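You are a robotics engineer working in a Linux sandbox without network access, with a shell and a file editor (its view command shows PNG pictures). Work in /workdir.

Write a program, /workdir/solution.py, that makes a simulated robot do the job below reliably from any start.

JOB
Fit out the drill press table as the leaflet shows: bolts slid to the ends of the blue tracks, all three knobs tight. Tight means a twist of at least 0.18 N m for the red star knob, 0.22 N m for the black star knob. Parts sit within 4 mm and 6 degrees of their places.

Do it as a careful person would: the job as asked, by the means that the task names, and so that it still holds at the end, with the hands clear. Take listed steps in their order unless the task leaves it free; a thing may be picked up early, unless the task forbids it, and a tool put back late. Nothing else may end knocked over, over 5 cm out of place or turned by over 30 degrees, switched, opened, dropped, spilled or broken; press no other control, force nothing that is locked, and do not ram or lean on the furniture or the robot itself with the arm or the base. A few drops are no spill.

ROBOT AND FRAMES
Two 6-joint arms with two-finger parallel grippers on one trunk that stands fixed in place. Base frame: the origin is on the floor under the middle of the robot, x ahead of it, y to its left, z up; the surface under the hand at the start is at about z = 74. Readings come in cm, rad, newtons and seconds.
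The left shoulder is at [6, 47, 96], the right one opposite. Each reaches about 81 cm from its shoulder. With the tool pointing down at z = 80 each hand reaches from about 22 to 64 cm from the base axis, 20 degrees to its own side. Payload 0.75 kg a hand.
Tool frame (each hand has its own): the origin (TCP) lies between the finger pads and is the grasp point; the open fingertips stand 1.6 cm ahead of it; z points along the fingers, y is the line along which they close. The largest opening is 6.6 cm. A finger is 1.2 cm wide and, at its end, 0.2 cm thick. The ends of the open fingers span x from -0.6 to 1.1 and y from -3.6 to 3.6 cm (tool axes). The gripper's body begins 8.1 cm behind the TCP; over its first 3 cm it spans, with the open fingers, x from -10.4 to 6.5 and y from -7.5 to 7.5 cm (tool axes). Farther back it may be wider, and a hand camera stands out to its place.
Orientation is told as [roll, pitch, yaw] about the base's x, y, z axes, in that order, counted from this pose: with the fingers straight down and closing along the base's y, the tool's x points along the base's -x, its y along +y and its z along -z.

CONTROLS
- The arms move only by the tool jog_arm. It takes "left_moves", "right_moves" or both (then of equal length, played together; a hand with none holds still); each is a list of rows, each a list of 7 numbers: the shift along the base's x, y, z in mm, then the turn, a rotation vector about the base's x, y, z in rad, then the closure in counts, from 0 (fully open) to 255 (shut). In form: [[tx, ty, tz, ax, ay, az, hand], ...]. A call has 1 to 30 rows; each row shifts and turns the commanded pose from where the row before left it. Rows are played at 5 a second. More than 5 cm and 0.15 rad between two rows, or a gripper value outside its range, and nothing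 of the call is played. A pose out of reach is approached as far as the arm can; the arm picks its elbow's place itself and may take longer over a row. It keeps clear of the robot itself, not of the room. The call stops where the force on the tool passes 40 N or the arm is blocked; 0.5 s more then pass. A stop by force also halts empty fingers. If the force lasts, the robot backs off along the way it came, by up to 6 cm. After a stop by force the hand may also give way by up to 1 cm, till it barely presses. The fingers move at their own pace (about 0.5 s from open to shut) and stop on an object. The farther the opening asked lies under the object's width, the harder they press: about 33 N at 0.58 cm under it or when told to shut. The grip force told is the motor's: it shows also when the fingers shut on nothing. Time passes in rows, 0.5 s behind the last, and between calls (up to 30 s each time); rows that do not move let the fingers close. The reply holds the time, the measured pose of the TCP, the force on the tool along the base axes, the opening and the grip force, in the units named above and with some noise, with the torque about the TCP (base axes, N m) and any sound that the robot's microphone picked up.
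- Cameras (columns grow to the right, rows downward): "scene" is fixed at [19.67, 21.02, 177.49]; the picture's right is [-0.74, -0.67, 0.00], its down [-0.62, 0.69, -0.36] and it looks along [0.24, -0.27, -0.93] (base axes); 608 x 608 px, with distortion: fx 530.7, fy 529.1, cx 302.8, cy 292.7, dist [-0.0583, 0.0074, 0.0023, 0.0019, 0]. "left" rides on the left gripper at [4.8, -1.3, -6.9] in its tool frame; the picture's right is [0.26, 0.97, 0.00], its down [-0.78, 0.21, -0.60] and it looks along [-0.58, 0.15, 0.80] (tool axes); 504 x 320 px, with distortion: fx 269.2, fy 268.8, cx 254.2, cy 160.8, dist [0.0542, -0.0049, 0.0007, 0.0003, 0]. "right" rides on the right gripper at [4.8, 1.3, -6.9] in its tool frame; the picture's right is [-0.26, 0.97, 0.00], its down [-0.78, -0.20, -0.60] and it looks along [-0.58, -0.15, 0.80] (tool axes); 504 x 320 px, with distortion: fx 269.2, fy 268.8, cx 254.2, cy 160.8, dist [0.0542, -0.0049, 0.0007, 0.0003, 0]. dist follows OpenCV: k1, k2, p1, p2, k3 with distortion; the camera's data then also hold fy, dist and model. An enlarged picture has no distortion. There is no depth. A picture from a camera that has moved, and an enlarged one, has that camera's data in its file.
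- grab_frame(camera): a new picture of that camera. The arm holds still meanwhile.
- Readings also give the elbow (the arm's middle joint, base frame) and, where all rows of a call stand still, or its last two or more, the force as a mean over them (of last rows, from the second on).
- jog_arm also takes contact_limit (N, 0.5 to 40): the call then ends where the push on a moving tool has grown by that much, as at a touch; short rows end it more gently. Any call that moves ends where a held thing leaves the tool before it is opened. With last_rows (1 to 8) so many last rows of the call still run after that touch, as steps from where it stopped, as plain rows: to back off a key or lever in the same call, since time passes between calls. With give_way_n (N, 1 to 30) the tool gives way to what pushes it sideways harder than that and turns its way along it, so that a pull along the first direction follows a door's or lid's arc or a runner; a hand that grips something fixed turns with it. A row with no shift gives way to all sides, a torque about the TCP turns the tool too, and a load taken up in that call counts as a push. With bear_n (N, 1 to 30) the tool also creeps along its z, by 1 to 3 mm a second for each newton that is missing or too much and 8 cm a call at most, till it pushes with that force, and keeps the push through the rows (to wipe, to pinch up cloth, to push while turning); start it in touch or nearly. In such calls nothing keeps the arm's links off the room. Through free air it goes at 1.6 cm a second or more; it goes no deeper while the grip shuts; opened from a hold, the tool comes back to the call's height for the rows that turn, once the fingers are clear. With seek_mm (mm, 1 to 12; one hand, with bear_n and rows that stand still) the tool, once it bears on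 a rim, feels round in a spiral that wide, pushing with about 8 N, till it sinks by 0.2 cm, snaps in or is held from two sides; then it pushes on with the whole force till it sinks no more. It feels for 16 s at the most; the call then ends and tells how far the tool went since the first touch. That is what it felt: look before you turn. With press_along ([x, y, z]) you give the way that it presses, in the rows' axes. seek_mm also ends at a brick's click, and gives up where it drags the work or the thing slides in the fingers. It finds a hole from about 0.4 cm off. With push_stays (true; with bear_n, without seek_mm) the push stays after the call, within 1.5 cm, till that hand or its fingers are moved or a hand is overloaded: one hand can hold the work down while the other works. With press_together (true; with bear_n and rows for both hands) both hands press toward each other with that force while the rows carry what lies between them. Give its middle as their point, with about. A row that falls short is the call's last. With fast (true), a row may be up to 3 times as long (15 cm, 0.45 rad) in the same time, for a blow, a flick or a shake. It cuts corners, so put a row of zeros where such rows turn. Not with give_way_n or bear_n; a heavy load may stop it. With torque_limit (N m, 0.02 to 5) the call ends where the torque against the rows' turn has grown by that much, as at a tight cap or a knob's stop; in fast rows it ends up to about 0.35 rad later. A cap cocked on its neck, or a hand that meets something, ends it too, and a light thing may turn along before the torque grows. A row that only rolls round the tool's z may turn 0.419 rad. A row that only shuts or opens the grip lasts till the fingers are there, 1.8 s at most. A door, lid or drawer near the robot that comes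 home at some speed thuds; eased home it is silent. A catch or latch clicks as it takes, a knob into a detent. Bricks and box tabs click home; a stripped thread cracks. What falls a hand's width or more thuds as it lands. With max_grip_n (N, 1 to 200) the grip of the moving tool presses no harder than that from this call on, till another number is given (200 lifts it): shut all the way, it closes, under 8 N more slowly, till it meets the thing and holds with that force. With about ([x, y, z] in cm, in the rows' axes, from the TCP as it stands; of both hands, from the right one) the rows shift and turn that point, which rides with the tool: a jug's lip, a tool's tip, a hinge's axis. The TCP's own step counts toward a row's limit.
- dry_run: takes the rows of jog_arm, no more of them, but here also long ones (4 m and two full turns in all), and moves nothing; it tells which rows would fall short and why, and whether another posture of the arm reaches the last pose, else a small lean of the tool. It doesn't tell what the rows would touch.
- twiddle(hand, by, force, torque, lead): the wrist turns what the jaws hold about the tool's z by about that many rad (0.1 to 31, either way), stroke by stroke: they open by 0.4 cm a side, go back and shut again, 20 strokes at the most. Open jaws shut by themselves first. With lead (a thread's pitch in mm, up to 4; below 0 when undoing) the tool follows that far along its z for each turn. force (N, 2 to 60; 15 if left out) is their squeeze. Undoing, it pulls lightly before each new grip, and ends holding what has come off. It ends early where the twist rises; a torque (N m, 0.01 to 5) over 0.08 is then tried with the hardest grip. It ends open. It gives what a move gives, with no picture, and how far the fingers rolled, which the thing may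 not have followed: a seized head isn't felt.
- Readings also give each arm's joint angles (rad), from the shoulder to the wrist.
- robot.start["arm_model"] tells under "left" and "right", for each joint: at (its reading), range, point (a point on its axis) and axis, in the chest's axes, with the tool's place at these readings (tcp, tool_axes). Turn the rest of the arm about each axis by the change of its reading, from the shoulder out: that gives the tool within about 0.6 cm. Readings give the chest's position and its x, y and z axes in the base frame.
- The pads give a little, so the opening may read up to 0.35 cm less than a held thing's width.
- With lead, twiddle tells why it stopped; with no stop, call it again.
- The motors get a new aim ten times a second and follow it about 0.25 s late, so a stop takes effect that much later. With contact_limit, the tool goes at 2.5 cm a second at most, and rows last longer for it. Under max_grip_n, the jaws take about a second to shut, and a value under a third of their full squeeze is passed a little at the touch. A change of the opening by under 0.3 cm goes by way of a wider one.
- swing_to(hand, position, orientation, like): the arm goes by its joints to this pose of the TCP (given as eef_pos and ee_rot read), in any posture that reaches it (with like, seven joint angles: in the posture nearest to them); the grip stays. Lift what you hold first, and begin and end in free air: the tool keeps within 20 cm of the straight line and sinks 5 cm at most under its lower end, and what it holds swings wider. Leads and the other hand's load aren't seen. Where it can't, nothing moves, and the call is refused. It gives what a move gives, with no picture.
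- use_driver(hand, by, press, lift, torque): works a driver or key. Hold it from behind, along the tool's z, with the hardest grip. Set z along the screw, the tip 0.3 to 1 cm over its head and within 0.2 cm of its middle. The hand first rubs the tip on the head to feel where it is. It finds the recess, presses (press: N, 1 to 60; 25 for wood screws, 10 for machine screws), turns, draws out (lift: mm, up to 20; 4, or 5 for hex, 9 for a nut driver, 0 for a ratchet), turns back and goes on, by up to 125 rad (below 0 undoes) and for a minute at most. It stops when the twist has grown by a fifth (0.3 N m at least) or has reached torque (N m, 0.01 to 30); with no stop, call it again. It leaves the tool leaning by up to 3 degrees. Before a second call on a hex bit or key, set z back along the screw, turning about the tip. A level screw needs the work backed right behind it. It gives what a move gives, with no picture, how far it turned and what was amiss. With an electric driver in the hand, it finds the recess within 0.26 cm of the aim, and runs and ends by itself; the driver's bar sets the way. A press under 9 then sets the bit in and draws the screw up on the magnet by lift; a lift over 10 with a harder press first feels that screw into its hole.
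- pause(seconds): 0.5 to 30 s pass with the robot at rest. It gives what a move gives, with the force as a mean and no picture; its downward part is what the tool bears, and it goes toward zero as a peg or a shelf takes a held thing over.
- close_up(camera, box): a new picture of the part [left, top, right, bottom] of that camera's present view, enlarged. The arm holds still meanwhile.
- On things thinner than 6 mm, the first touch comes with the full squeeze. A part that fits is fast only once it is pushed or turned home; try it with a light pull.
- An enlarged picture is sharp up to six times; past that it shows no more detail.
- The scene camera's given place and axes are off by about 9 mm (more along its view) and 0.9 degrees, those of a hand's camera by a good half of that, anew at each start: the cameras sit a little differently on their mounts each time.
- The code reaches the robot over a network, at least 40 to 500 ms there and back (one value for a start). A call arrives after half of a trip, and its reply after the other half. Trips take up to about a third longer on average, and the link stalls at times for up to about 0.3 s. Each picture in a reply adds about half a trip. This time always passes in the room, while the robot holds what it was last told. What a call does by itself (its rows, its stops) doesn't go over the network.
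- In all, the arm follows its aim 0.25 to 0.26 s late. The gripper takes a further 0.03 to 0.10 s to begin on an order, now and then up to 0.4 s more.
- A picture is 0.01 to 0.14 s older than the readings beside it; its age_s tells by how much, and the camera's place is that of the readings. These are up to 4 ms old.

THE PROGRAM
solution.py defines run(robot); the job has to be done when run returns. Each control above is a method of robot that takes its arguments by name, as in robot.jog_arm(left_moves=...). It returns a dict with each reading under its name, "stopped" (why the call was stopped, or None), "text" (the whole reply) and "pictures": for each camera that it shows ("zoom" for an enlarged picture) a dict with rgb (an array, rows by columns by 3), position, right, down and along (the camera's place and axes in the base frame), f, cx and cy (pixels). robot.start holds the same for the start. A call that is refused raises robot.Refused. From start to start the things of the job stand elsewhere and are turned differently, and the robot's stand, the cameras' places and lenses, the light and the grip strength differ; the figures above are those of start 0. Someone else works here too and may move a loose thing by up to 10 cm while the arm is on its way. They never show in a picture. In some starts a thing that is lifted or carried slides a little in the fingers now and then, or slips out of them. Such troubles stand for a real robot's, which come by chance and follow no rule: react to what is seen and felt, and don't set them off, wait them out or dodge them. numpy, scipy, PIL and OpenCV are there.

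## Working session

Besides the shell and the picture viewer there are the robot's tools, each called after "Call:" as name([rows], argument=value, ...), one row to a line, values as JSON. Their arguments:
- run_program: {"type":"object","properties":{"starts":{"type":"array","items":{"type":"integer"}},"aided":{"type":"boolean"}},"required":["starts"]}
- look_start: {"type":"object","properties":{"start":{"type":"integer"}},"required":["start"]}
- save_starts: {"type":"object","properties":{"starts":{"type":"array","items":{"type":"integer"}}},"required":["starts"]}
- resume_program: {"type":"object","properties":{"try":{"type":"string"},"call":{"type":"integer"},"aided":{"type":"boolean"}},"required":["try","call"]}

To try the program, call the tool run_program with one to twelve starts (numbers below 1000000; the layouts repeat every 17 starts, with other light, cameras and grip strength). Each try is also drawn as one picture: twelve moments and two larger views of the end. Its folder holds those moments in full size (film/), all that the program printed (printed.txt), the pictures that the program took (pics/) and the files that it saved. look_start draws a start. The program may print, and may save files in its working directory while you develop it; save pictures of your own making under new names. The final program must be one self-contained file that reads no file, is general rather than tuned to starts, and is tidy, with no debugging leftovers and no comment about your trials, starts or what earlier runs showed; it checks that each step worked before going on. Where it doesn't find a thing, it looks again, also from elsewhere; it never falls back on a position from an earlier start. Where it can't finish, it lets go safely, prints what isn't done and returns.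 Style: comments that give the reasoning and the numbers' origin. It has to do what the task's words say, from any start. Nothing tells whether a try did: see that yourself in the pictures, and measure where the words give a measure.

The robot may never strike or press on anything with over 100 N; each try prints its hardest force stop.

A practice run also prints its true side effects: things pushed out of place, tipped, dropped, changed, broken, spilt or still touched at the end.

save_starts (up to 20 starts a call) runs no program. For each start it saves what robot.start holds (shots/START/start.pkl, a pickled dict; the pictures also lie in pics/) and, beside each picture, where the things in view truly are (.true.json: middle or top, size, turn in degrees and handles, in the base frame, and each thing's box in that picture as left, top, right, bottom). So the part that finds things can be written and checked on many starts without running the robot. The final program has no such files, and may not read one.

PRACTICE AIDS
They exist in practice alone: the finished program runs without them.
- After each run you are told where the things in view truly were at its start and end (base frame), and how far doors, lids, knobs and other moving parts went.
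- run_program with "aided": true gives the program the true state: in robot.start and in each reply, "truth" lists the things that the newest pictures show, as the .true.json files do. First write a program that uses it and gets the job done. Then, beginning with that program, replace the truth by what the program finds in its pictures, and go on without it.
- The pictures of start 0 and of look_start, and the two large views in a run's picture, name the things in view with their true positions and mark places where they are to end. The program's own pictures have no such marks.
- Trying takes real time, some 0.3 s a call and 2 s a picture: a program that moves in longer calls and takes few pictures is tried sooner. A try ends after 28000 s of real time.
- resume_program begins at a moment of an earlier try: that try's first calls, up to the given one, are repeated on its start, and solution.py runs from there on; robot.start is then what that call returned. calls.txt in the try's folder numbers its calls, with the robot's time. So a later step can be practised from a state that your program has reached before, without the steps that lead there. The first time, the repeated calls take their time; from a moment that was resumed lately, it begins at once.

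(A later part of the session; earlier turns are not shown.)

```bash
cd /workdir && cat src/f_arm.py src/h_cell.py
```

```text
# ---------------------------------------------------------------- arms

JOINTS = [0, 1, 3, 4, 5, 6]  # the readings' third joint is a fixed one
TICK = 2 * np.pi / 4096  # the step in which the joint readings change
OPENING = 6.6
# How far a joint's command must lead before the joint follows, and how far
# gravity offsets that band, as measured in moves back and forth. The shoulder's
# figures grow with its load; these hold with the hand 50 cm out.
FRICTION = np.array([2.3, 19, 7.5, 3, 4, 3.5]) * 1e-3
SAG = np.array([0, -25, -6.5, 0, 0, 0]) * 1e-3
# The wrist stays this far inside its full reach. Closer to it, the elbow's
# friction alone can read as the 40 N that stop the arm.
STRETCH = 2.0


def off_platform(T):
    """The room between the hand and the robot's own platform, as dry_run outlines it."""
    body = T[..., :3, 3] - 8 * T[..., :3, 2]
    return body[..., 0] + 0.5 * body[..., 2] - 3 * abs(T[..., 0, 1]) - 64.9


class Chain:
    """The arm's nominal kinematics, from the model that the robot gives."""

    def __init__(self, model, chest):
        self.points = apply(chest, np.array(model["point"])[JOINTS])
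        self.tool = chest @ pose(squared(model["tool_axes"]), model["tcp"])
        self.shoulder, elbow, wrist = self.points[[1, 2, 4]]
        # The arms mirror each other. Counting some joints backwards makes them alike.
        axes = unit(np.array(model["axis"])[JOINTS] @ chest[:3, :3].T)
        self.signs = np.sign([axes[0, 2], 1, 1, axes[3] @ (wrist - elbow),
                              1, axes[5] @ self.tool[:3, 2]])
        self.axes, self.at = self.signs[:, None] * axes, self.signs * np.array(model["at"])[JOINTS]
        self.upper, self.fore = norm(elbow - self.shoulder), norm(wrist - elbow)
        self.hand = norm(self.tool[:3, 3] - wrist)
        self.zero = self.at[:3] - self.reach_out(wrist)

    def forward(self, q):
        """The tool's pose, and its Jacobian in the base's axes."""
        T, axes, points = np.eye(4), np.zeros((6, 3)), np.zeros((6, 3))
        for i, (axis, point) in enumerate(zip(self.axes, self.points)):
            axes[i], points[i] = T[:3, :3] @ axis, apply(T, point)
            R = turn(axis * (q[i] - self.at[i]))
            T = T @ pose(R, point - R @ point)
        T = T @ self.tool
        return T, np.c_[np.cross(axes, T[:3, 3] - points), axes].T

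    def reach_out(self, wrist):
        """Waist, shoulder and elbow for a wrist point, by the law of cosines."""
        d = wrist - self.shoulder
        out, far = norm(d[:2]), norm(d)
        upper = np.arctan2(d[2], out) + np.arccos(np.clip(
            (self.upper ** 2 + far ** 2 - self.fore ** 2) / (2 * self.upper * far), -1, 1))
        fore = np.arctan2(d[2] - self.upper * np.sin(upper), out - self.upper * np.cos(upper))
        return np.array([np.arctan2(d[1], d[0]), -upper, upper - fore])

    def spare(self, T):
        """How much farther out the wrist could go, for each of the tool poses T."""
        wrist = T[..., :3, 3] - self.hand * T[..., :3, 2]
        return self.upper + self.fore - norm(wrist - self.shoulder)

    def strain(self, T, margin=0.0):
        """A cost for each tool pose: for lean, stretch and twist; endless where out of reach."""
        along, spare = T[..., :3, 2], self.spare(T)
        out = T[..., :3, 3] - self.hand * along - self.shoulder
        far, out = norm(out), unit(out)
        side = unit(np.cross(UP, out))
        drop = np.arccos(np.clip((self.fore ** 2 + far ** 2 - self.upper ** 2)
                                 / (2 * self.fore * far), -1, 1))[..., None]
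        fore = out * np.cos(drop) - np.cross(out, side) * np.sin(drop)
        bend = np.arccos(np.clip((fore * along).sum(-1), -1, 1))
        roll = np.arctan2((along * side).sum(-1), (along * np.cross(side, fore)).sum(-1))
        # The cosine of the last joint's angle: 1 with the camera on the shoulder's side.
        facing = (T[..., :3, 1] * unit(np.cross(fore, along))).sum(-1)
        cost = (6 * (1 + along[..., 2]) + 0.12 * np.maximum(0, 4.3 + margin - spare)
                + 0.1 * (1 - facing) ** 2 + 0.1 * roll ** 2 + np.maximum(0, 0.7 - bend))
        # The wrist is singular with the tool along the forearm; the rest are the joints' ends.
        return np.where((spare > STRETCH + margin) & (off_platform(T) > margin) & (far > 20)
                        & (bend > 0.35) & (bend < 2.0) & (abs(roll) < 1.8)
                        & (facing > 0.03 * margin - 0.977), cost, np.inf)

    def inverse(self, T):
        along = T[:3, 2]
        q = np.r_[self.zero + self.reach_out(T[:3, 3] - self.hand * along), 0, 0, 0]
        fore, pitch = self.forward(q)[1][3:, 3:5].T
        q[3] = np.arctan2(along @ pitch, along @ np.cross(pitch, fore))
        q[4] = np.arccos(along @ fore)
        now, J = self.forward(q)
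        q[5] = turn_of(T[:3, :3] @ now[:3, :3].T) @ J[3:, 5]
        for _ in range(2):  # Newton steps take out the rounding in the model
            now, J = self.forward(q)
            miss = np.r_[T[:3, 3] - now[:3, 3], turn_of(T[:3, :3] @ now[:3, :3].T)]
            q += np.clip(np.linalg.lstsq(J, miss, rcond=None)[0], -0.05, 0.05)
        return q


class Arm(Frame):
    """One arm. As a frame it is the tool's true pose: the readings, corrected."""

    # What the offsets leave unexplained; it changes over some 10 cm of travel.
    UNEXPLAINED = np.array([0.05, 0.05, 0.04, 0.0015, 0.0015, 0.0015])

    def __init__(self, robot, belief, side):
        super().__init__(belief, spread=self.UNEXPLAINED)
        self.robot, self.side, start = robot, side, robot.start
        self.chain = Chain(start["arm_model"][side],
                           pose(squared(start["chest axes"]), start["chest position"]))
        # The task's "some millimetres and 2 to 6 degrees" lie mostly in the wrist.
        self.offsets = belief.add([0.02, 0.012, 0.015, 0.05, 0.05, 0.05])
        self.footing = belief.add([0.2, 0.2, 0.2, 0.004, 0.004, 0.0])
        self.q = self.chain.signs * np.array(start[side + "_joint angles"])[JOINTS]
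        self.held, self.closure, self.parked = None, 0, False
        self.jaws = Thing(belief, "fingers", jaws_shape(OPENING))
        self.jaws.put(np.eye(4), np.zeros(6), self)
        self.note(start)
        self.command = self.goal = self.q  # the last move's, in joint angles
        self.way = np.zeros(6)  # in which each joint last went: -1, 0 or 1
        self.trim, self.trials = np.zeros(6), 0  # learnt for the commands, from so many glides
        self.view = Picture(start["pictures"][side], None)
        self.mount = inv(self.chain.forward(self.q)[0]) @ self.view.read
        self.camera = Frame(belief, self.mount, [0.38, 0.3, 0.6, 0.005, 0.005, 0.005], self)

    # ---- where it is

    def slots(self):
        return np.r_[self.own, self.offsets, self.footing]

    def stand(self, x):
        return shift(*self.chain.shoulder) @ step(x[self.footing]) @ shift(*-self.chain.shoulder)

    def pose(self, x=None, q=None):
        x, q = self.belief.x if x is None else x, self.q if q is None else q
        return self.stand(x) @ self.chain.forward(q + x[self.offsets])[0] @ self.local(x)

    def joints_for(self, T):
        """The readings at which the tool truly is at T."""
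        x = self.belief.x
        return self.chain.inverse(inv(self.stand(x)) @ T @ inv(self.local())) - x[self.offsets]

    def bearing(self, place):
        return np.arctan2(*(place - self.chain.shoulder)[1::-1])

    def drawn_in(self, T, spare=STRETCH):
        """T, moved towards the shoulder as far as it takes to be in reach."""
        inward = unit((self.chain.shoulder - T[:3, 3]) * (1, 1, 0))
        tried = spread_over(T, np.outer(np.arange(0, 30, 0.2), inward))
        return tried[(self.chain.spare(tried) > spare).argmax()]

    def moved_to(self, read):
        q = self.chain.inverse(read)
        change, self.q = abs(q - self.q), q
        kept = np.exp(-(change @ [6, 6, 3, 2, 2, 2]))
        T, J = self.chain.forward(q)
        J = np.r_[T[:3, :3].T @ J[:3], T[:3, :3].T @ J[3:]]
        rounding = J * np.where(change > TICK / 2, TICK / 3, TICK / 8)
        self.belief.fade(self.own, kept, (1 - kept ** 2) * np.diag(self.UNEXPLAINED ** 2)
                         + rounding @ rounding.T)

    def note(self, reply):
        self.reply, self.gap = reply, reply[self.side + "_finger_gap"]
        self.moved_to(pose(Rotation.from_euler("xyz", reply[self.side + "_ee_rot"]).as_matrix()
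                           @ DOWN, reply[self.side + "_eef_pos"]))
        self.jaws.shape = jaws_shape(round(self.gap, 2))

    def picture(self, point=None, size=None):
        """A new picture; with a point, an enlargement of size cm around it."""
        if point is None:
            data = self.robot.grab_frame(camera=self.side)["pictures"][self.side]
        else:
            data = enlarge(self.robot, self.side, self.view,
                           apply(inv(self.camera.pose()), point), size)
        picture = Picture(data, self.camera)
        self.moved_to(picture.read @ inv(self.mount))
        picture.cover([self.jaws])
        return picture

    # ---- how it moves

    def send(self, control, command, **details):
        """Call a control that ends at this joint command. False if the robot cut it short."""
        self.note(control(**details))
        stopped, self.command = self.reply["stopped"], command
        if stopped:  # the robot then takes a pose near the one it reads as its command
            self.command, self.goal, self.way = self.q, self.q, np.zeros(6)
        if self.held and self.gap < 0.3 * self.held.width:
            part, self.held = self.held, None
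            part.put_back()
            raise Lost(part)
        return not stopped

    def play(self, commands, **options):
        """Send joint commands, one to a row."""
        poses = [self.chain.forward(q)[0] for q in [self.command, *commands]]
        rows = [[*(10 * (b[:3, 3] - a[:3, 3])).tolist(),
                 *turn_of(b[:3, :3] @ a[:3, :3].T).tolist(), self.closure]
                for a, b in zip(poses, poses[1:])]
        return all(self.send(self.robot.jog_arm, commands[:i + 30][-1], **options,
                             **{self.side + "_moves": rows[i:i + 30]})
                   for i in range(0, len(rows), 30))

    def anchor(self, q):
        """Set the command anew, for readings q close by. Rows are relative, so it drifts."""
        self.way, self.trim, self.trials = np.zeros(6), np.zeros(6), 0
        command = q + self.lead(q)
        T = self.chain.forward(command)[0]
        with contextlib.suppress(self.robot.Refused):  # the old command will do
            self.send(self.robot.swing_to, command, hand=self.side, position=T[:3, 3].tolist(),
                      orientation=Rotation.from_matrix(T[:3, :3] @ DOWN).as_euler("xyz").tolist(),
                      like=np.insert(self.chain.signs * command, 2, 0).tolist())

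    def between(self, a, b, stride):
        """Joint commands from a to b, within jog_arm's limits of 5 cm and 0.15 rad."""
        poses = [self.chain.forward(q)[0] for q in np.linspace(a, b, 9)]
        size = np.array([step_of(inv(s) @ t) for s, t in zip(poses, poses[1:])])
        count = 8 * max(norm(size[:, :3]).max() / stride, norm(size[:, 3:]).max() / 0.135)
        return list(np.linspace(a, b, int(count) + 2)[1:])

    def lead(self, q):
        """How far the commands must lead the readings q, for the way that each joint goes."""
        load = np.ones(6)
        load[1] = norm((self.chain.forward(q)[0][:3, 3] - self.chain.shoulder)[:2]) / 50
        return self.trim + load * (SAG + self.way * FRICTION)

    def follow(self, goals, stride=4.0, onward=False, **options):
        """Go through these readings: from where the arm is, or onward from its last goal."""
        commands, here, self.goal = [self.command], self.goal if onward else self.q, goals[-1]
        for goal in goals:
            moving, before = abs(goal - here) > TICK, self.way
            self.way = np.where(moving, np.sign(goal - here), before)
            if (self.way != before)[:3].any() and abs(goal - here).max() < 0.2:
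                commands += self.between(commands[-1], here + self.lead(here), 4.5)  # the slack
            commands += self.between(commands[-1], goal + self.lead(goal), stride)
            here = np.where(moving, goal, here)
        return self.play(commands[1:] + commands[-1:], **options)  # and a row to come to rest

    def relax(self):
        """Stop pushing, so that the hand does not spring away when it lets go."""
        self.way = np.zeros(6)
        self.follow([self.q])

    def miss(self, T, point):
        """How far a point of the tool has still to go, and the tool to turn, to get to T."""
        now = self.pose()
        return np.r_[apply(T, point) - apply(now, point), turn_of(T[:3, :3] @ now[:3, :3].T)]

    def glide(self, T, point, beyond=0.0, back=UP):
        """Bring a point of the tool down to its place at T, and so many cm of height beyond it.

        It comes from the direction back. A joint that hardly moves stops anywhere
        within its friction, some millimetres off. So the hand rocks over the point
        on its last 1.6 cm: with all joints sliding, the point strays by only 0.7 mm.
        """
        place = apply(T, point)
        out = unit((place - self.chain.shoulder) * (1, 1, 0))
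        rock = 0.017 * out + 0.006 * np.cross(UP, out)  # per cm: two slips of waist and elbow
        poses = [self.drawn_in(pose(turn(rock * h), place + h * back) @ shift(*-place) @ T)
                 for h in np.linspace(1.6, -beyond, int(5.5 + beyond / 0.4))]
        return self.follow(self.line(poses[0]) + [self.joints_for(X) for X in poses], 1.5)

    def settle(self, T, point, tolerance=0.07, tries=2, back=UP):
        """Glide to T through free air, and trim the commands by the mean of what they miss."""
        for _ in range(tries):
            if not self.glide(T, point, back=back):
                break
            self.trials = min(self.trials + 1, 3)
            self.trim = np.clip(self.trim + (self.goal - self.q) / (self.trials + 0.15),
                                -0.035, 0.035)
            if (abs(self.miss(T, point)[:3]) < tolerance).all():
                break

    def line(self, T, start=None, pitch=2.0):
        """Readings along the straight way to T, every pitch cm."""
        start = self.pose() if start is None else start
        move, swing = T[:3, 3] - start[:3, 3], turn_of(T[:3, :3] @ start[:3, :3].T)
        count = int(max(norm(move) / pitch, norm(swing) / 0.1)) + 1
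        return [self.joints_for(self.drawn_in(
                    pose(turn(swing * s) @ start[:3, :3], start[:3, 3] + move * s)))
                for s in np.arange(1, count + 1) / count]

    def proceed(self, T, pitch=0.8):
        """Go on to T from the last goal, not from where the arm lags, so no joint turns back."""
        return self.follow(self.line(T, self.pose(q=self.goal), pitch), pitch, onward=True)

    def roll(self, by, pace=0.4):
        """Turn the last joint alone, by pace rad to a row, and stand still for two rows."""
        share = np.r_[np.linspace(0, 1, int(abs(by) / pace) + 2)[1:], 1, 1]
        return self.play(list(self.command + np.outer(share, by * np.eye(6)[5])))

    def twist(self):
        """The torque against a clockwise turn of the fingers, as the motors tell it."""
        return -np.dot(self.reply[self.side + "_torque"], self.chain.forward(self.q)[0][:3, 2])

    def sees(self, T, point):
        """Whether a point would show well inside the picture with the tool at T."""
        return self.view.shows(self.view.project(apply(inv(T @ self.camera.local()), point)), 50)

    def grip(self, gap):
        """Open or shut to this gap; the fingers stop on what is between them."""
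        self.closure = float(np.clip(255 * (1 - gap / OPENING), 0, 255))
        self.play([self.command] * 4, max_grip_n=200)


def pointing(place, heading, tilt):
    """A tool pose that leans by tilt about its closing axis, pointing out along heading."""
    return pose(turn(UP * heading) @ turn([0, -tilt, 0]) @ DOWN, place)


def enlarge(robot, name, view, point, size):
    """A close-up, size cm high, of a point in the camera's axes; sharp up to six times."""
    half = view.size / 2 * np.clip(size * view.f[1] / point[2] / view.size[1], 1 / 6, 1)
    middle = np.clip(view.project(point), half, view.size - half)
    box = np.rint(np.r_[middle - half, middle + half]).astype(int).tolist()
    return robot.close_up(camera=name, box=box)["pictures"]["zoom"]



# ---------------------------------------------------------------- the work place

class Cell:
    """The robot and the things on its bench: looking, finding and moving about."""

    def __init__(self, robot):
        self.robot, self.belief = robot, Belief()
        self.arms = [Arm(robot, self.belief, side) for side in ("left", "right")]
        self.view = Picture(robot.start["pictures"]["scene"], None)
        self.camera = Frame(self.belief, self.view.read, [0.9, 0.9, 2.0, 0.016, 0.016, 0.016])
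        self.things, self.table, self.outline = [], None, None

    def add(self, kind, *details, **more):
        self.things.append(kind(self.belief, *details, **more))
        return self.things[-1]

    # ---- looking

    def picture(self, point=None, size=None):
        """From the scene camera, like Arm.picture."""
        if point is None:
            return Picture(self.robot.grab_frame(camera="scene")["pictures"]["scene"], self.camera)
        return Picture(enlarge(self.robot, "scene", self.view,
                               apply(inv(self.camera.pose()), point), size), self.camera)

    def scenery(self):
        return self.things + [arm.jaws for arm in self.arms]

    def fit(self, picture, thing, least, slips=(np.zeros(6),), frame=None, moved=0.68):
        """Take in how a thing shows, if at least this share of its edges is found.

        It may have slipped, by the spreads given in rising order. A wrong pose can
        find more than half of the edges. So a slip is only tried while the fit is
        poor, and must reach the share moved and clearly beat the smaller slips.
        Returns whether it was found, or None if the picture does not cover its place.
        """
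        belief, best, after = self.belief, 0, None
        before = belief.x, belief.P
        for number, slip in enumerate(slips):
            belief.P = before[1].copy()
            thing.loosen(slip, frame)
            share, *state = align(picture, thing, self.scenery())
            if share is None and not number:
                belief.P = before[1]
                return None
            if (share or 0) >= (max(moved, best + 0.12) if number else least):
                best, after, thing.doubted = share, state, False
            if best > 0.78 - 0.06 * number:
                break
        belief.x, belief.P = after or before
        return bool(after)

    def calibrate(self, arm):
        """Find the camera's mount from where the fingers show, open and nearly shut."""
        found = []
        for gap, point in ((OPENING, None), (2.5, apply(arm.pose(), TIP / 2 * UP))):
            arm.grip(gap)
            picture = arm.picture(point, 4.5)
            picture.cover([])
            found.append(self.fit(picture, arm.jaws, 0.7))
        arm.grip(OPENING)
        return all(found)

    def confirm(self, eye, picture, thing, T, support):
        """Score by edges and colours that the thing lies at T, either way round.

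        Returns the score, which is 2 at best, and the state of the belief if it does.
        """
        belief, shape, pictures = self.belief, thing.shape, [picture]
        middle = apply(T, shape.high[2] / 2 * UP)
        if shape.radius * picture.f[0] < 30 * norm(middle - picture.camera.pose()[:3, 3]):
            pictures = [eye.picture(middle, 2 * shape.radius + 6)]
        elif any(solid.telling for solid in shape.solids):
            pictures.append(eye.picture(middle, 12))
        before, results = self.state(thing), [(0, None)]
        for flip in (0, np.pi) if shape.period > 4 else (0,):
            X = T @ level(0, 0, 0, flip)
            thing.put(inv(support.pose()) @ X if support else X, thing.resting(4), support)
            sight(pictures[0], thing, X)
            least = 1
            for shot in pictures:
                share, belief.x, belief.P = align(shot, thing, self.scenery())
                least = min(least, share or 0)
            alike = Patch(pictures[0], shape, inv(picture.camera.pose()) @ thing.pose(),
                          staged(self.things, picture.camera)).likeness(np.zeros((1, 6)))[0]
            if least > 0.42 and alike > 0.3:
                results.append((least + alike, self.state(thing)))
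            self.restore(thing, before)
        return max(results, key=lambda result: result[0])

    def state(self, thing):
        return self.belief.x.copy(), self.belief.P.copy(), thing.base, thing.parent, thing.known

    def restore(self, thing, state):
        self.belief.x, self.belief.P = state[0].copy(), state[1].copy()
        thing.base, thing.parent, thing.known = state[2:]

    def search(self, eye, survey, things, support=None):
        """Look for these things all over a picture: on the bench, or on top of a support."""
        picture = survey.picture
        floor = support.pose()[2, 3] - BENCH + DECKS[support.shape] if support else 0.0
        for thing in things:
            others = [t for t in self.things if t.known and thing not in t.supports()
                      and t not in ((support, *support.supports()) if support else ())]
            best, kept = 0.9, None
            for T in survey.candidates(thing.shape, floor):
                # The leaflet's drawings look like the parts, and one knob like the other.
                ray = apply(inv(picture.camera.pose()), T[None, :3, 3] + thing.shape.high[2] * UP)
                if (best > 1.45 or render(staged(others, picture.camera), ray)[0][0] < FAR
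                        or any(norm(T[:3, 3] - t.pose()[:3, 3]) < 2.5 for t in others)
                        or support and support.shape.hull.distance(
                            apply(inv(support.pose()), T[None, :3, 3])) > 1):
                    continue
                score, state = self.confirm(eye, picture, thing, T, support)
                if score > best:
                    best, kept = score, state
            if kept:
                self.restore(thing, kept)
                thing.doubted = False

    def find(self, things, needed=True):
        """Search from the scene camera, then with each hand over its half of the bench."""
        def scan(eye):
            picture = eye.picture()
            self.gauge(picture)
            survey = Survey(picture)
            if self.outline is None:
                self.outline = apply(inv(self.camera.pose()), survey.bench())
            self.search(eye, survey, [thing for thing in things if not thing.known])
            for support in self.things:  # a small thing may have fallen on a large one
                if support.known and support.shape in DECKS:
                    self.search(eye, survey, [thing for thing in things if not thing.known
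                                              and thing.shape not in DECKS and needed], support)
            return all(thing.known for thing in things)

        missed = [thing for thing in things if thing.known]
        for thing in things:
            thing.known = False
        for arm in self.arms:
            self.park(arm)
        if scan(self) or not needed:
            return
        first = self.nearest(next(thing for thing in things if not thing.known))
        for arm, (out, swing) in itertools.product(
                sorted(self.arms, key=lambda arm: arm is not first),
                ((30, 0.9), (46, 0.8), (46, 0.3), (30, 0.2), (42, -0.2))):
            heading = -swing * np.sign(arm.chain.shoulder[1])
            place = apply(level(*arm.chain.shoulder[:2], BENCH + 24, heading), (out, 0, 0))
            self.travel(arm, pointing(place, heading, -0.15))
            if scan(arm):
                return
        name = next(thing.name for thing in things if not thing.known)
        for thing in missed:  # its last place is still the best guess
            thing.known = True
        raise Failed(f"the {name} is not to be seen")

    def gauge(self, picture):
        """Fit the things on the bench that show. That tells where the camera truly is."""
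        for thing in self.things:
            if thing.known and not thing.parent and not isinstance(thing, Leaflet):
                self.fit(picture, thing, 0.68)

    def spot(self, picture, thing, close=False, needed=True):
        """Fit a thing and all that it lies on, and notice if one of them has been moved.

        A close-up may hold too little of a thing to outvote a shadow or a reflection.
        """
        for loose in (*thing.supports()[::-1], thing):
            vital = not loose.parent or needed and loose is thing
            least = loose.least - 0.12 * close if vital else 0.55
            if self.fit(picture, loose, least, loose.moves()) is False and vital:
                raise Lost(loose)

    def hover(self, arm, thing, aside=0.0):
        """Hold a hand's camera over a thing, so that it shows between the open fingers."""
        place = thing.pose()[:3, 3]
        T = pointing(place, arm.bearing(place) + aside, 0) @ shift(8, 0, -20)
        self.travel(arm, arm.drawn_in(T, 2 * STRETCH))

    def nearest(self, thing):
        return min(self.arms, key=lambda arm: norm(thing.pose()[:3, 3] - arm.chain.shoulder))

    def recognise(self, thing):
        """Whether a thing lies about where it is thought to, as seen from one of two sides."""
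        arm = self.nearest(thing)
        for aside in () if arm.held else (0.7, -0.7):
            self.hover(arm, thing, aside)
            if thing.parent:
                self.spot(arm.picture(), thing.parent, needed=False)
            picture = arm.picture(apply(thing.pose(), thing.shape.high[2] / 2 * UP),
                                  2 * thing.shape.radius + 6)
            if self.fit(picture, thing, 0.55, (thing.resting(0.15), thing.moves()[1])):
                return True
        return False

    # ---- moving about

    def obstacles(self, *skipped):
        return np.concatenate([apply(t.pose(), t.shape.top) for t in self.things
                               if t.known and t not in skipped] + [np.zeros((0, 3))])

    @staticmethod
    def clearance(T, gap, points, load=None):
        """The room around the hand at T. The fingers, placed by sight, need 7 mm less."""
        points = apply(inv(T), points[norm(points - T[:3, 3]) < 30])
        room = [solid.distance(points) for solid in HAND]
        room += [solid.distance(points) + 0.7 for solid in jaws_shape(round(gap, 2)).solids]
        if load:
            room.append(load.shape.hull.distance(apply(inv(load.local()), points)))
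        return min(*room, apply(T, HAND[0].corners)[:, 2].min() - BENCH, off_platform(T) + 1.1)

    def park(self, arm):
        """Fold an arm at its own side, out of the way and out of the scene camera's view."""
        if not arm.parked:
            heading = 0.9 * np.sign(arm.chain.shoulder[1])
            place = apply(level(*arm.chain.shoulder[:2], BENCH + 26, heading), (26, 0, 0))
            self.travel(arm, pointing(place, heading, 0), alone=False)
            arm.parked = True

    def travel(self, arm, T, alone=True):
        """Go up, over and down to T, no higher than is needed to stay clear."""
        for other in self.arms:
            if alone and other is not arm:
                self.park(other)
        arm.parked, points, load = False, self.obstacles(arm.held), arm.held
        hull = apply(load.local(), load.shape.hull.corners) if load else np.array([TIP * UP])
        for attempt in range(3):
            start = arm.pose()
            hang = max(-(hull @ X[2, :3]).min() for X in (start, T))
            # Loose parts stand up to 6 cm high, also where they are not known to be.
            for height, inward in itertools.product((7.5, 11, 15, 21), (0, 0.3, 0.6)):
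                up, over = (arm.drawn_in(shift(z=max(0, BENCH + height + hang - X[2, 3])) @ X)
                            for X in (start, T))
                a, b = arm.joints_for(up), arm.joints_for(over)
                share = np.linspace(0, 1, int(abs(b - a).max() / 0.06) + 2)[:, None]
                across = a + (b - a) * share + np.sin(np.pi * share) * inward * np.array(
                    [0, -1, 1.3, 0, -0.3, 0])
                poses = [arm.pose(q=q) for q in across]
                if all(self.clearance(X, arm.gap, points, load) > min(
                        2.5, 0.9 + 0.3 * min(norm(X[:3, 3] - Y[:3, 3]) for Y in (up, over)))
                       and apply(X, hull)[:, 2].min() > BENCH + 6.5 for X in poses):
                    break
            else:
                raise Failed("there is no clear way for the hand")
            if norm(up[:3, 3] - start[:3, 3]) > 0.5:
                arm.follow(arm.line(up))
            arm.anchor(a)
            if arm.follow(list(across[2::2]) + [b] + arm.line(T, over)):
                return
        raise Failed("the arm is blocked on its way")
```

```bash
cd /workdir && cat src/c_parts.py src/g_search.py src/e_belief.py; cat tmp/tr.sh build.sh
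```

```text
# ---------------------------------------------------------------- parts
# Sizes are measured in enlarged pictures and in the leaflet's view from above.
# Each part's origin is the middle of its foot. The table's x runs along the
# fence, and its y along the tracks, from their mouths to their ends.

SKIN = 0.002  # lets a cut or an inlay break the surface that it lies in
TABLE_TOP = 2.4
TRACK_X, TRACK_MOUTH, TRACK_END = 9.5, -9.5, 7.44
CHANNEL_FLOOR, CHANNEL_ROOF = TABLE_TOP - 0.82, TABLE_TOP - 0.28
POCKET_Y, POCKET_WIDTH, POCKET_FLOOR = -1.2, 5.74, 1.0
BOLT_LENGTH, HEAD_LENGTH, HEAD_HEIGHT = 5.4, 2.4, 0.35
FENCE_Y = TRACK_END - HEAD_LENGTH / 2  # where the bolts stand when they are home
FENCE_TOP, STUD_X, STUD_TOP = 3.6, 2.5, 5.6
BLOCK_ROOF, BLOCK_TOP = 2.62, 3.8
WASHER_TOP, KNOB_TOP = 0.25, 2.2
BOARD_TOP, BOLT_SEAT, RIB_TOP = 1.4, 0.5, 2.2


def table_shape():
    top, at = TABLE_TOP, (0, POCKET_Y)
    solids = [block(28, 19, 0, top, "birch")]
    for length, width in ((POCKET_WIDTH, POCKET_WIDTH), (9.36, 2.36)):
        # The rim's 1 mm chamfer is as bright as the top; the edge shows below it.
        solids += [block(length, width, POCKET_FLOOR, top - 0.1, "pocket", at, cut=True),
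                   block(length, width, top - 0.1 - SKIN, top + SKIN, "birch", at, cut=True,
                         sharp=False, top=at + rectangle(-0.5, 0.5, -0.5, 0.5)
                         * (length + 0.2, width + 0.2))]
    for x in (-TRACK_X, TRACK_X):
        def strip(half, out, end=TRACK_END):
            return rectangle(x - half, x + half, TRACK_MOUTH - out, end)
        flare = strip(0.6, 2 * SKIN, TRACK_MOUTH + 0.45)
        flare[2:, 0] = x + 0.43, x - 0.43
        solids += [Prism(strip(0.955, SKIN), top - 0.95, top + SKIN, "blue"),
                   Prism(strip(0.87, 2 * SKIN), CHANNEL_FLOOR, CHANNEL_ROOF, "slot", cut=True),
                   Prism(strip(0.435, 2 * SKIN), CHANNEL_ROOF - SKIN, top + 2 * SKIN, "slot",
                         cut=True),
                   Prism(flare, CHANNEL_ROOF - SKIN, top + 2 * SKIN, "slot", cut=True)]
    return Shape(solids)


def octagon(radius):
    angles = np.arange(8) * np.pi / 4
    return radius * np.c_[np.cos(angles), np.sin(angles)]


def rod(radius, z0, z1, at=(0, 0), **kind):
    """A threaded rod with a chamfered, flat end."""
    return [Round(radius, z0, z1 - 0.18, "mirror", at, **kind),
            Prism(at + octagon(radius), z1 - 0.18, z1 - SKIN, "mirror",
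                  top=at + octagon(radius - 0.1), sharp=False),
            Round(radius - 0.1, z1 - SKIN, z1, "steel", at, **kind)]


def bolt_shape():
    nose = [(0.65, 0.75), (0.25, HEAD_LENGTH / 2), (-0.25, HEAD_LENGTH / 2), (-0.65, 0.75)]
    head = np.r_[nose, -np.array(nose)]
    return Shape([Prism(head, 0, HEAD_HEIGHT - SKIN, "mirror"),
                  Prism(head, HEAD_HEIGHT - SKIN, HEAD_HEIGHT, "steel"),
                  *rod(0.395, HEAD_HEIGHT, BOLT_LENGTH)], np.pi)


def fence_shape():
    solids = [block(28, 4, 0, FENCE_TOP, "cherry"),
              block(27.2, 2 * SKIN, 2.04, 3.26, "scale", (0, -2)),
              *rod(0.29, FENCE_TOP, STUD_TOP, (STUD_X, 0), telling=True)]
    sunk = FENCE_TOP - 0.18
    for at in ((-TRACK_X, 0), (TRACK_X, 0)):  # the holes are countersunk
        solids += [Prism(at + octagon(0.5), sunk - SKIN, FENCE_TOP + SKIN, "cherry",
                         top=at + octagon(0.75), cut=True, sharp=False),
                   Round(0.455, -SKIN, sunk, "bore", at, cut=True)]
    return Shape(solids)


def knob_shape(radius, hub, ring, colour):
    """A star of six barrel-shaped lobes on a hub, with a brass thread that shows on top."""
    solids = [Round(0.76 * radius, 1.0, KNOB_TOP, colour, sharp=False),
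              Round(hub, 0, 1.0, colour),
              Round(ring, 0, KNOB_TOP + SKIN, "gold"),
              Round(0.81 * ring, -SKIN, KNOB_TOP + 2 * SKIN, "thread", cut=True)]
    for a in np.arange(6) * np.pi / 3:
        solids.append(Round(radius / 4, 1.15, 1.87, colour,
                            0.75 * radius * np.array([np.cos(a), np.sin(a)])))
    return Shape(solids, np.pi / 3)


TABLE, BOLT, FENCE = table_shape(), bolt_shape(), fence_shape()
BLACK_KNOB, RED_KNOB = knob_shape(2.0, 0.92, 0.543, "black"), knob_shape(1.5, 0.8, 0.44, "red")
INSERT = Shape([block(5.6, 5.6, 0, TABLE_TOP - POCKET_FLOOR, "fibre")], np.pi / 2)
WASHER = Shape([Round(1.2, 0, WASHER_TOP - SKIN, "mirror"),
                Round(1.2, WASHER_TOP - SKIN, WASHER_TOP, "brass"),
                Round(0.47, -SKIN, WASHER_TOP + SKIN, "mirror", cut=True)], np.pi / 12)
STOP_BLOCK = Shape([block(3.6, 6.4, 0, BLOCK_TOP, "walnut"),
                    block(3.6 + SKIN, 4.2, -SKIN, BLOCK_ROOF, "walnut", cut=True),
                    Round(0.365, BLOCK_ROOF - SKIN, BLOCK_TOP + SKIN, "bore", cut=True)], np.pi)
BOLT_PLACES, WASHER_PLACES = (-7.5, -2.5), (2.5, 7.5)  # along the hardware board
BOARD = Shape([block(20, 6, 0, BOARD_TOP, "grey")]
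              + [block(1.52, 2.62, BOLT_SEAT, BOARD_TOP + SKIN, "recess", (x, 0), cut=True)
                 for x in BOLT_PLACES]
              + [block(0.96, 5.0, BOARD_TOP, RIB_TOP, "grey", (x, 0)) for x in WASHER_PLACES])
LEAFLET = Shape([Prism(rectangle(-21, 21, -0.1, 0.1), 0, 26.5, "paper",  # A3, leaning back
                       top=rectangle(-21, 21, 13.3, 13.5))])

DECKS = {TABLE: TABLE_TOP, FENCE: FENCE_TOP, BOARD: BOARD_TOP}  # where a thing may come to lie

TIP = 1.6  # the fingertips' lead on the TCP, from the task
TIP_ENDS = np.array([(-0.05, 0, TIP), (0.94, 0, TIP)])


@functools.lru_cache(64)
def jaws_shape(gap):
    """Both fingers in the tool's axes: wedges, as fitted to their outline at three openings."""
    def section(z, side):
        back = TIP - z
        return rectangle(TIP_ENDS[0, 0] - 0.348 * back, TIP_ENDS[1, 0] + 0.203 * back,
                         side * (gap / 2 + 0.094 * back), side * (gap / 2 + 0.145 + 0.426 * back))
    return Shape([Prism(section(z0, side), z0, z1, "finger", top=section(z1, side), sharp=z1 > 0)
                  for z0, z1 in ((-1.5, TIP), (-6, -1.5)) for side in (-1, 1)])


# The gripper's body, as the task gives it, and the camera on its side.
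HAND = [Prism(rectangle(-10.4, 6.5, -7.5, 7.5), -22, -8.1, "finger"),
        Prism(rectangle(2.8, 7.0, -3.5, 3.5), -8.1, -6.0, "finger")]


# ---------------------------------------------------------------- search

class Survey:
    """One picture, laid flat on a grid over the bench, to find things anywhere in it."""

    PITCH = 0.5
    GRID = grid(np.arange(12, 92, PITCH), np.arange(-75, 80, PITCH))

    def __init__(self, picture):
        self.picture, self.layers = picture, {}
        self.back = inv(picture.camera.pose())
        # The mat is the commonest colour in the middle of the bench. Its brightness
        # is followed from place to place, as the light falls off.
        colour, seen = self.layer(0)
        middle = seen & (abs(self.GRID[..., 0] - 45) < 20) & (abs(self.GRID[..., 1]) < 55)
        sample = colour[middle & (colour[..., 1] < 0.1)][::7]
        if len(sample) < 50:
            raise Failed("the picture does not show the bench")
        guesses = sample[::len(sample) // 50]
        near = (abs(sample - guesses[:, None]) < (0.2, 0.04, 0.04)).all(-1)
        self.mat = sample[near[near.sum(1).argmax()]].mean(0)
        self.bare = seen & (abs(colour - self.mat) < (0.6, 0.08, 0.08)).all(-1)
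        self.light = (ndimage.gaussian_filter((colour[..., 0] - self.mat[0]) * self.bare, 12)
                      / (ndimage.gaussian_filter(self.bare * 1.0, 12) + 0.02))

    def layer(self, height):
        """The colours over the grid at this height, and where the picture shows them."""
        if height not in self.layers:
            pixels = self.picture.project(apply(self.back, self.GRID + (BENCH + height) * UP))
            self.layers[height] = colour_of(self.picture.sample(pixels)), self.picture.clear(pixels)
        return self.layers[height]

    def likeness(self, paint, height):
        colour, seen = self.layer(height)
        off = colour - self.mat - PALETTE[paint, :3]
        off[..., 0] -= self.light
        hue = 0.06 + 0.25 * abs(PALETTE[paint, 1:3]).max()
        return np.where(seen, 1 / (1 + ((off / (1.3 * PALETTE[paint, 3], hue, hue)) ** 2).sum(-1)
                                   ** 2 / 4), 0.2).astype(np.float32)

    def candidates(self, shape, floor=0.0, count=4):
        """Likely poses of a shape: its colours from above, with other colours around."""
        points, paints, border = shape.from_above(min(0.5, shape.radius / 8), 1.2)
        away, nearest = cKDTree(points[:, :2]).query(border[:, :2])
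        border[:, 2] = points[nearest, 2]
        # Only the foot of a tall thing counts, as the rest may reach out of the picture.
        low = points[:, 2] < 4
        points, paints, border = points[low], paints[low], border[low[nearest] & (away > 0.6)]
        groups = [(p, points[paints == p], min(1, 8 * (paints == p).mean())) for p in set(paints)]
        groups += [(np.bincount(paints).argmax(), border, -1), (PAINT["bench"], border, 0.6)]
        draws, probes, maps = np.random.default_rng(0), [], {}
        pad = int((shape.radius + 3) / self.PITCH)
        for paint, places, weight in groups:
            places = draws.permutation(places)[:int(60 * abs(weight)) + 1]
            for place in places:
                key = paint, round(floor + place[2])
                if key not in maps:
                    maps[key] = np.pad(self.likeness(*key), pad)
                probes.append((maps[key], place, np.float32(weight / len(places))))
        rows, columns = self.GRID.shape[:2]
        best, yaws = np.full((rows, columns), -FAR), np.zeros((rows, columns))
        for yaw in np.arange(0, shape.period, 0.7 / shape.radius / (1 + (shape.radius < 3))):
            score, R = np.zeros((rows, columns), np.float32), turn(UP * yaw)
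            for likeness, place, weight in probes:
                i, j = pad + np.rint((R @ place)[:2] / self.PITCH).astype(int)
                score += weight * likeness[i:i + rows, j:j + columns]
            yaws[score > best], best = yaw, np.maximum(best, score)
        peaks = np.argwhere((best == ndimage.maximum_filter(best, 9)) & (best > 0.45))
        return [self.corrected(level(*self.GRID[i, j, :2], BENCH + floor, yaws[i, j]))
                for i, j in sorted(peaks, key=lambda peak: -best[tuple(peak)])[:count]]

    def corrected(self, T):
        """A pose from the grid, for what has been learnt about the camera since that was laid."""
        camera = self.picture.camera.pose()
        eye, seen = camera[:3, 3], camera @ self.back @ T
        ray = seen[:3, 3] - eye
        return level(*eye + ray * (T[2, 3] - eye[2]) / ray[2], yaw_of(seen))

    def bench(self):
        """The outline of the bench: the hull of the largest stretch of bare mat."""
        labels = ndimage.label(ndimage.binary_opening(self.bare, iterations=2))[0]
        largest = labels == np.bincount(labels.ravel())[1:].argmax() + 1
        places = self.GRID[largest]
        return places[ConvexHull(places[:, :2]).vertices] + BENCH * UP

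# ---------------------------------------------------------------- belief

class Belief:
    """A Kalman filter over the corrections to all poses and calibrations."""

    def __init__(self):
        self.x, self.P = np.zeros(0), np.zeros((0, 0))

    def add(self, spread):
        slots = len(self.x) + np.arange(len(spread))
        self.x, self.P = np.pad(self.x, (0, len(slots))), np.pad(self.P, (0, len(slots)))
        self.reset(slots, spread)
        return slots

    def reset(self, slots, spread):
        self.x[slots] = self.P[slots] = self.P[:, slots] = 0
        self.P[slots, slots] = np.square(spread)

    def fade(self, slots, kept, noise):
        self.x[slots] *= kept
        self.P[slots] *= kept
        self.P[:, slots] *= kept
        self.P[np.ix_(slots, slots)] += noise

    def derivative(self, function, x, slots):
        """How a pose steps, in its own axes, with each correction."""
        back, result = inv(function(x)), np.zeros((6, len(x)))
        for i in set(slots):
            T = back @ function(x + 1e-4 * (np.arange(len(x)) == i))
            result[:, i] = np.r_[T[:3, 3], T[2, 1], T[0, 2], T[1, 0]] / 1e-4
        return result

    def updated(self, x, H, misses, weights):
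        """The belief after measurements that were linearised at x."""
        A = H.T @ (H * weights[:, None])
        P = np.linalg.solve(np.eye(len(x)) + self.P @ A, self.P)
        return self.x + P @ (H.T @ (weights * misses) + A @ (x - self.x)), (P + P.T) / 2


class Frame:
    """Something with an uncertain pose, in the room or riding on a parent."""

    def __init__(self, belief, base=np.eye(4), spread=np.zeros(6), parent=None):
        self.belief, self.own = belief, belief.add(np.zeros(6))
        self.put(base, spread, parent)

    def put(self, base, spread, parent=None):
        self.base, self.parent = base, parent
        self.belief.reset(self.own, spread)

    def loosen(self, spread, frame=None):
        """Allow for a slip, given along and about its own axes or those of a pose."""
        T = np.eye(4) if frame is None else inv(self.pose()) @ frame
        R = T[:3, :3]
        root = np.block([[R, np.cross(T[:3, 3], R.T).T], [0 * R, R]]) * spread
        self.belief.fade(self.own, 1.0, root @ root.T)

    def slots(self):
        return np.r_[self.own, self.parent.slots()] if self.parent else self.own

    def local(self, x=None):
        return self.base @ step((self.belief.x if x is None else x)[self.own])

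    def pose(self, x=None):
        return self.parent.pose(x) @ self.local(x) if self.parent else self.local(x)


class Thing(Frame):
    """A part of the job. Until it has been found, its place is not known."""

    def __init__(self, belief, name, shape):
        super().__init__(belief)
        self.name, self.shape, self.known = name, shape, False
        self.least = 0.37  # the share of its edges below which it counts as gone
        self.doubted = False  # it was let go of or missed, and has not been seen since

    def put(self, base, spread, parent=None):
        super().put(base, spread, parent)
        self.known = True

    def resting(self, slack):
        """The spread of a pose that may be off by slack cm, but lies flat on its support."""
        return slack * np.array([1, 1, 0.005, 0.0005, 0.0005, min(0.2, 1 / self.shape.radius)])

    def moves(self):
        """The spreads of its pose if it has stayed put, and if it has been nudged."""
        return self.resting(0.04), self.resting(0.8)

    def supports(self):
        """What it rides on, down to the thing on the bench or the arm."""
        below = self.parent.supports() if isinstance(self.parent, Thing) else []
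        return [self.parent, *below] if self.parent else []


class Leaflet(Thing):
    def resting(self, slack):
        """Its size and lean are only roughly known, so it must not gauge the camera."""
        return slack * np.array([1, 1, 0.5, 0.02, 0.02, 0.05])


def sight(picture, thing, T):
    """Take in that a search found the thing at T, to about 6 mm across the line of sight."""
    belief, camera = thing.belief, picture.camera
    D = belief.derivative(lambda x: inv(camera.pose(x)) @ thing.pose(x), belief.x,
                          np.r_[thing.slots(), camera.slots()])
    miss = step_of(inv(thing.pose()) @ T)
    ray = unit(apply(inv(thing.pose()), camera.pose()[:3, 3]))
    across = np.eye(3) - np.outer(ray, ray)
    belief.x, belief.P = belief.updated(
        belief.x, np.r_[across @ D[:3], D[5:]],
        np.r_[across @ miss[:3], wrap(miss[5], thing.shape.period)],
        1 / np.array([0.6, 0.6, 0.6, 0.8 / thing.shape.radius]) ** 2)


def align(picture, thing, others):
    """Fit a thing to a picture; the belief is left as it is.

    Returns the share of the expected edge points that were found, or None if
    too little of the thing is in view to tell, and the belief after the fit.
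    """
    belief, camera = thing.belief, picture.camera
    slots = np.r_[thing.slots(), camera.slots()]
    things = [thing] + [t for t in others if t is not thing]

    def in_camera(x):
        return inv(camera.pose(x)) @ thing.pose(x)

    def by_edges(x, P):
        for attempt in range(4):
            T = in_camera(x)
            edges = Edges(picture, thing.shape, T, staged(things, camera, x))
            if len(edges.points) < 10:
                return None, x, P
            D, slopes = belief.derivative(in_camera, x, slots), edges.slopes(T)
            covariance = D @ P @ D.T
            doubt = np.sqrt(((slopes @ covariance) * slopes).sum(1).max())
            edges.scan(int(np.clip(3 * doubt, 6 if attempt == 1 else 3, 60)))
            expected = edges.vote(slopes, covariance) if doubt > 1.5 else np.zeros(len(slopes))
            width = (2.0 + 0.05 * edges.reach, 3.0, 1.5, 1.5)[attempt]
            offsets, found = edges.pick(expected, width)
            # An edge is located to 0.25 px and modelled to 0.12 mm. Its points share
            # these errors, so a whole edge counts as no more than four points.
            sigma = np.hypot(0.25, 0.012 * picture.f[0] / edges.depth)
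            count = np.bincount(edges.lines, found)[edges.lines]
            weights = found * np.minimum(1, 4 / (count + 1e-6)) / sigma ** 2
            misses, off = offsets, offsets - expected
            for scale in (width, width / 2, 0, 0):
                robust = 1 / (1 + (off / np.maximum(scale, 2 * sigma)) ** 2)
                x, P = belief.updated(x, slopes @ D, misses, weights * robust)
                misses = off = offsets - edges.moved(in_camera(x))
            if attempt and abs(offsets - misses).max() < 1:
                break
        # Long edges count less in the share, so that a part slid along them is noticed.
        found &= abs(misses) < 0.5 + 2.5 * sigma
        share = np.average(found, weights=np.bincount(edges.lines)[edges.lines] ** -0.5)
        if edges.telling.sum() > 7:
            # Where there is only wood, its grain passes for a third of these points.
            share = min(share, max(0.01, 1.5 * found[edges.telling].mean() - 0.5))
        return share, x, P

    x, P = belief.x, belief.P
    D = belief.derivative(in_camera, x, slots)
    covariance = D @ P @ D.T + 1e-12 * np.eye(6)
    doubt = np.sqrt(np.diag(covariance) @ np.repeat([0.5, 0.5 * thing.shape.radius ** 2], 3))
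    near = 0.05 + 0.025 * thing.shape.radius
    if doubt < 2 * near:
        return by_edges(x, P)
    # Edges are easily mistaken for each other from far off. So the colours lead the way too.
    patch = Patch(picture, thing.shape, in_camera(x),
                  staged([t for t in things if t is thing or t.name != "fingers"], camera))
    jump = P @ D.T @ np.linalg.solve(covariance, likeliest(patch.likeness, covariance, 400))
    led = by_edges(x + jump, P * (near / doubt) ** 2)
    return led if (led[0] or 0) > 0.8 else max(led, by_edges(x, P), key=lambda fit: fit[0] or 0)
#!/bin/bash
# tr.sh run from to : compact trace
grep -v "confirm" /workdir/runs/$1/trace.txt | awk -v a=$2 -v b=$3 '{n=$1; gsub(/[\[#]/,"",n); if (n+0>=a && n+0<=b) print}' | sed 's/  */ /g; s/\[ /[/g; s/true-bel //; s/ \]/]/g' | cut -c1-${4:-200}
#!/bin/bash
# ./build.sh            final program
# ./build.sh dev [main] development build (log, overlays, watchdog), optionally with another run()
cd /workdir
cat src/[a-z]_*.py > solution.py
if [ "$1" = dev ]; then cat src/dev.py $2 >> solution.py; echo 'run = guarded(run)' >> solution.py; fi
cat src/[a-z]_*.py > tmp/lib.py
python3 -m py_compile solution.py
```

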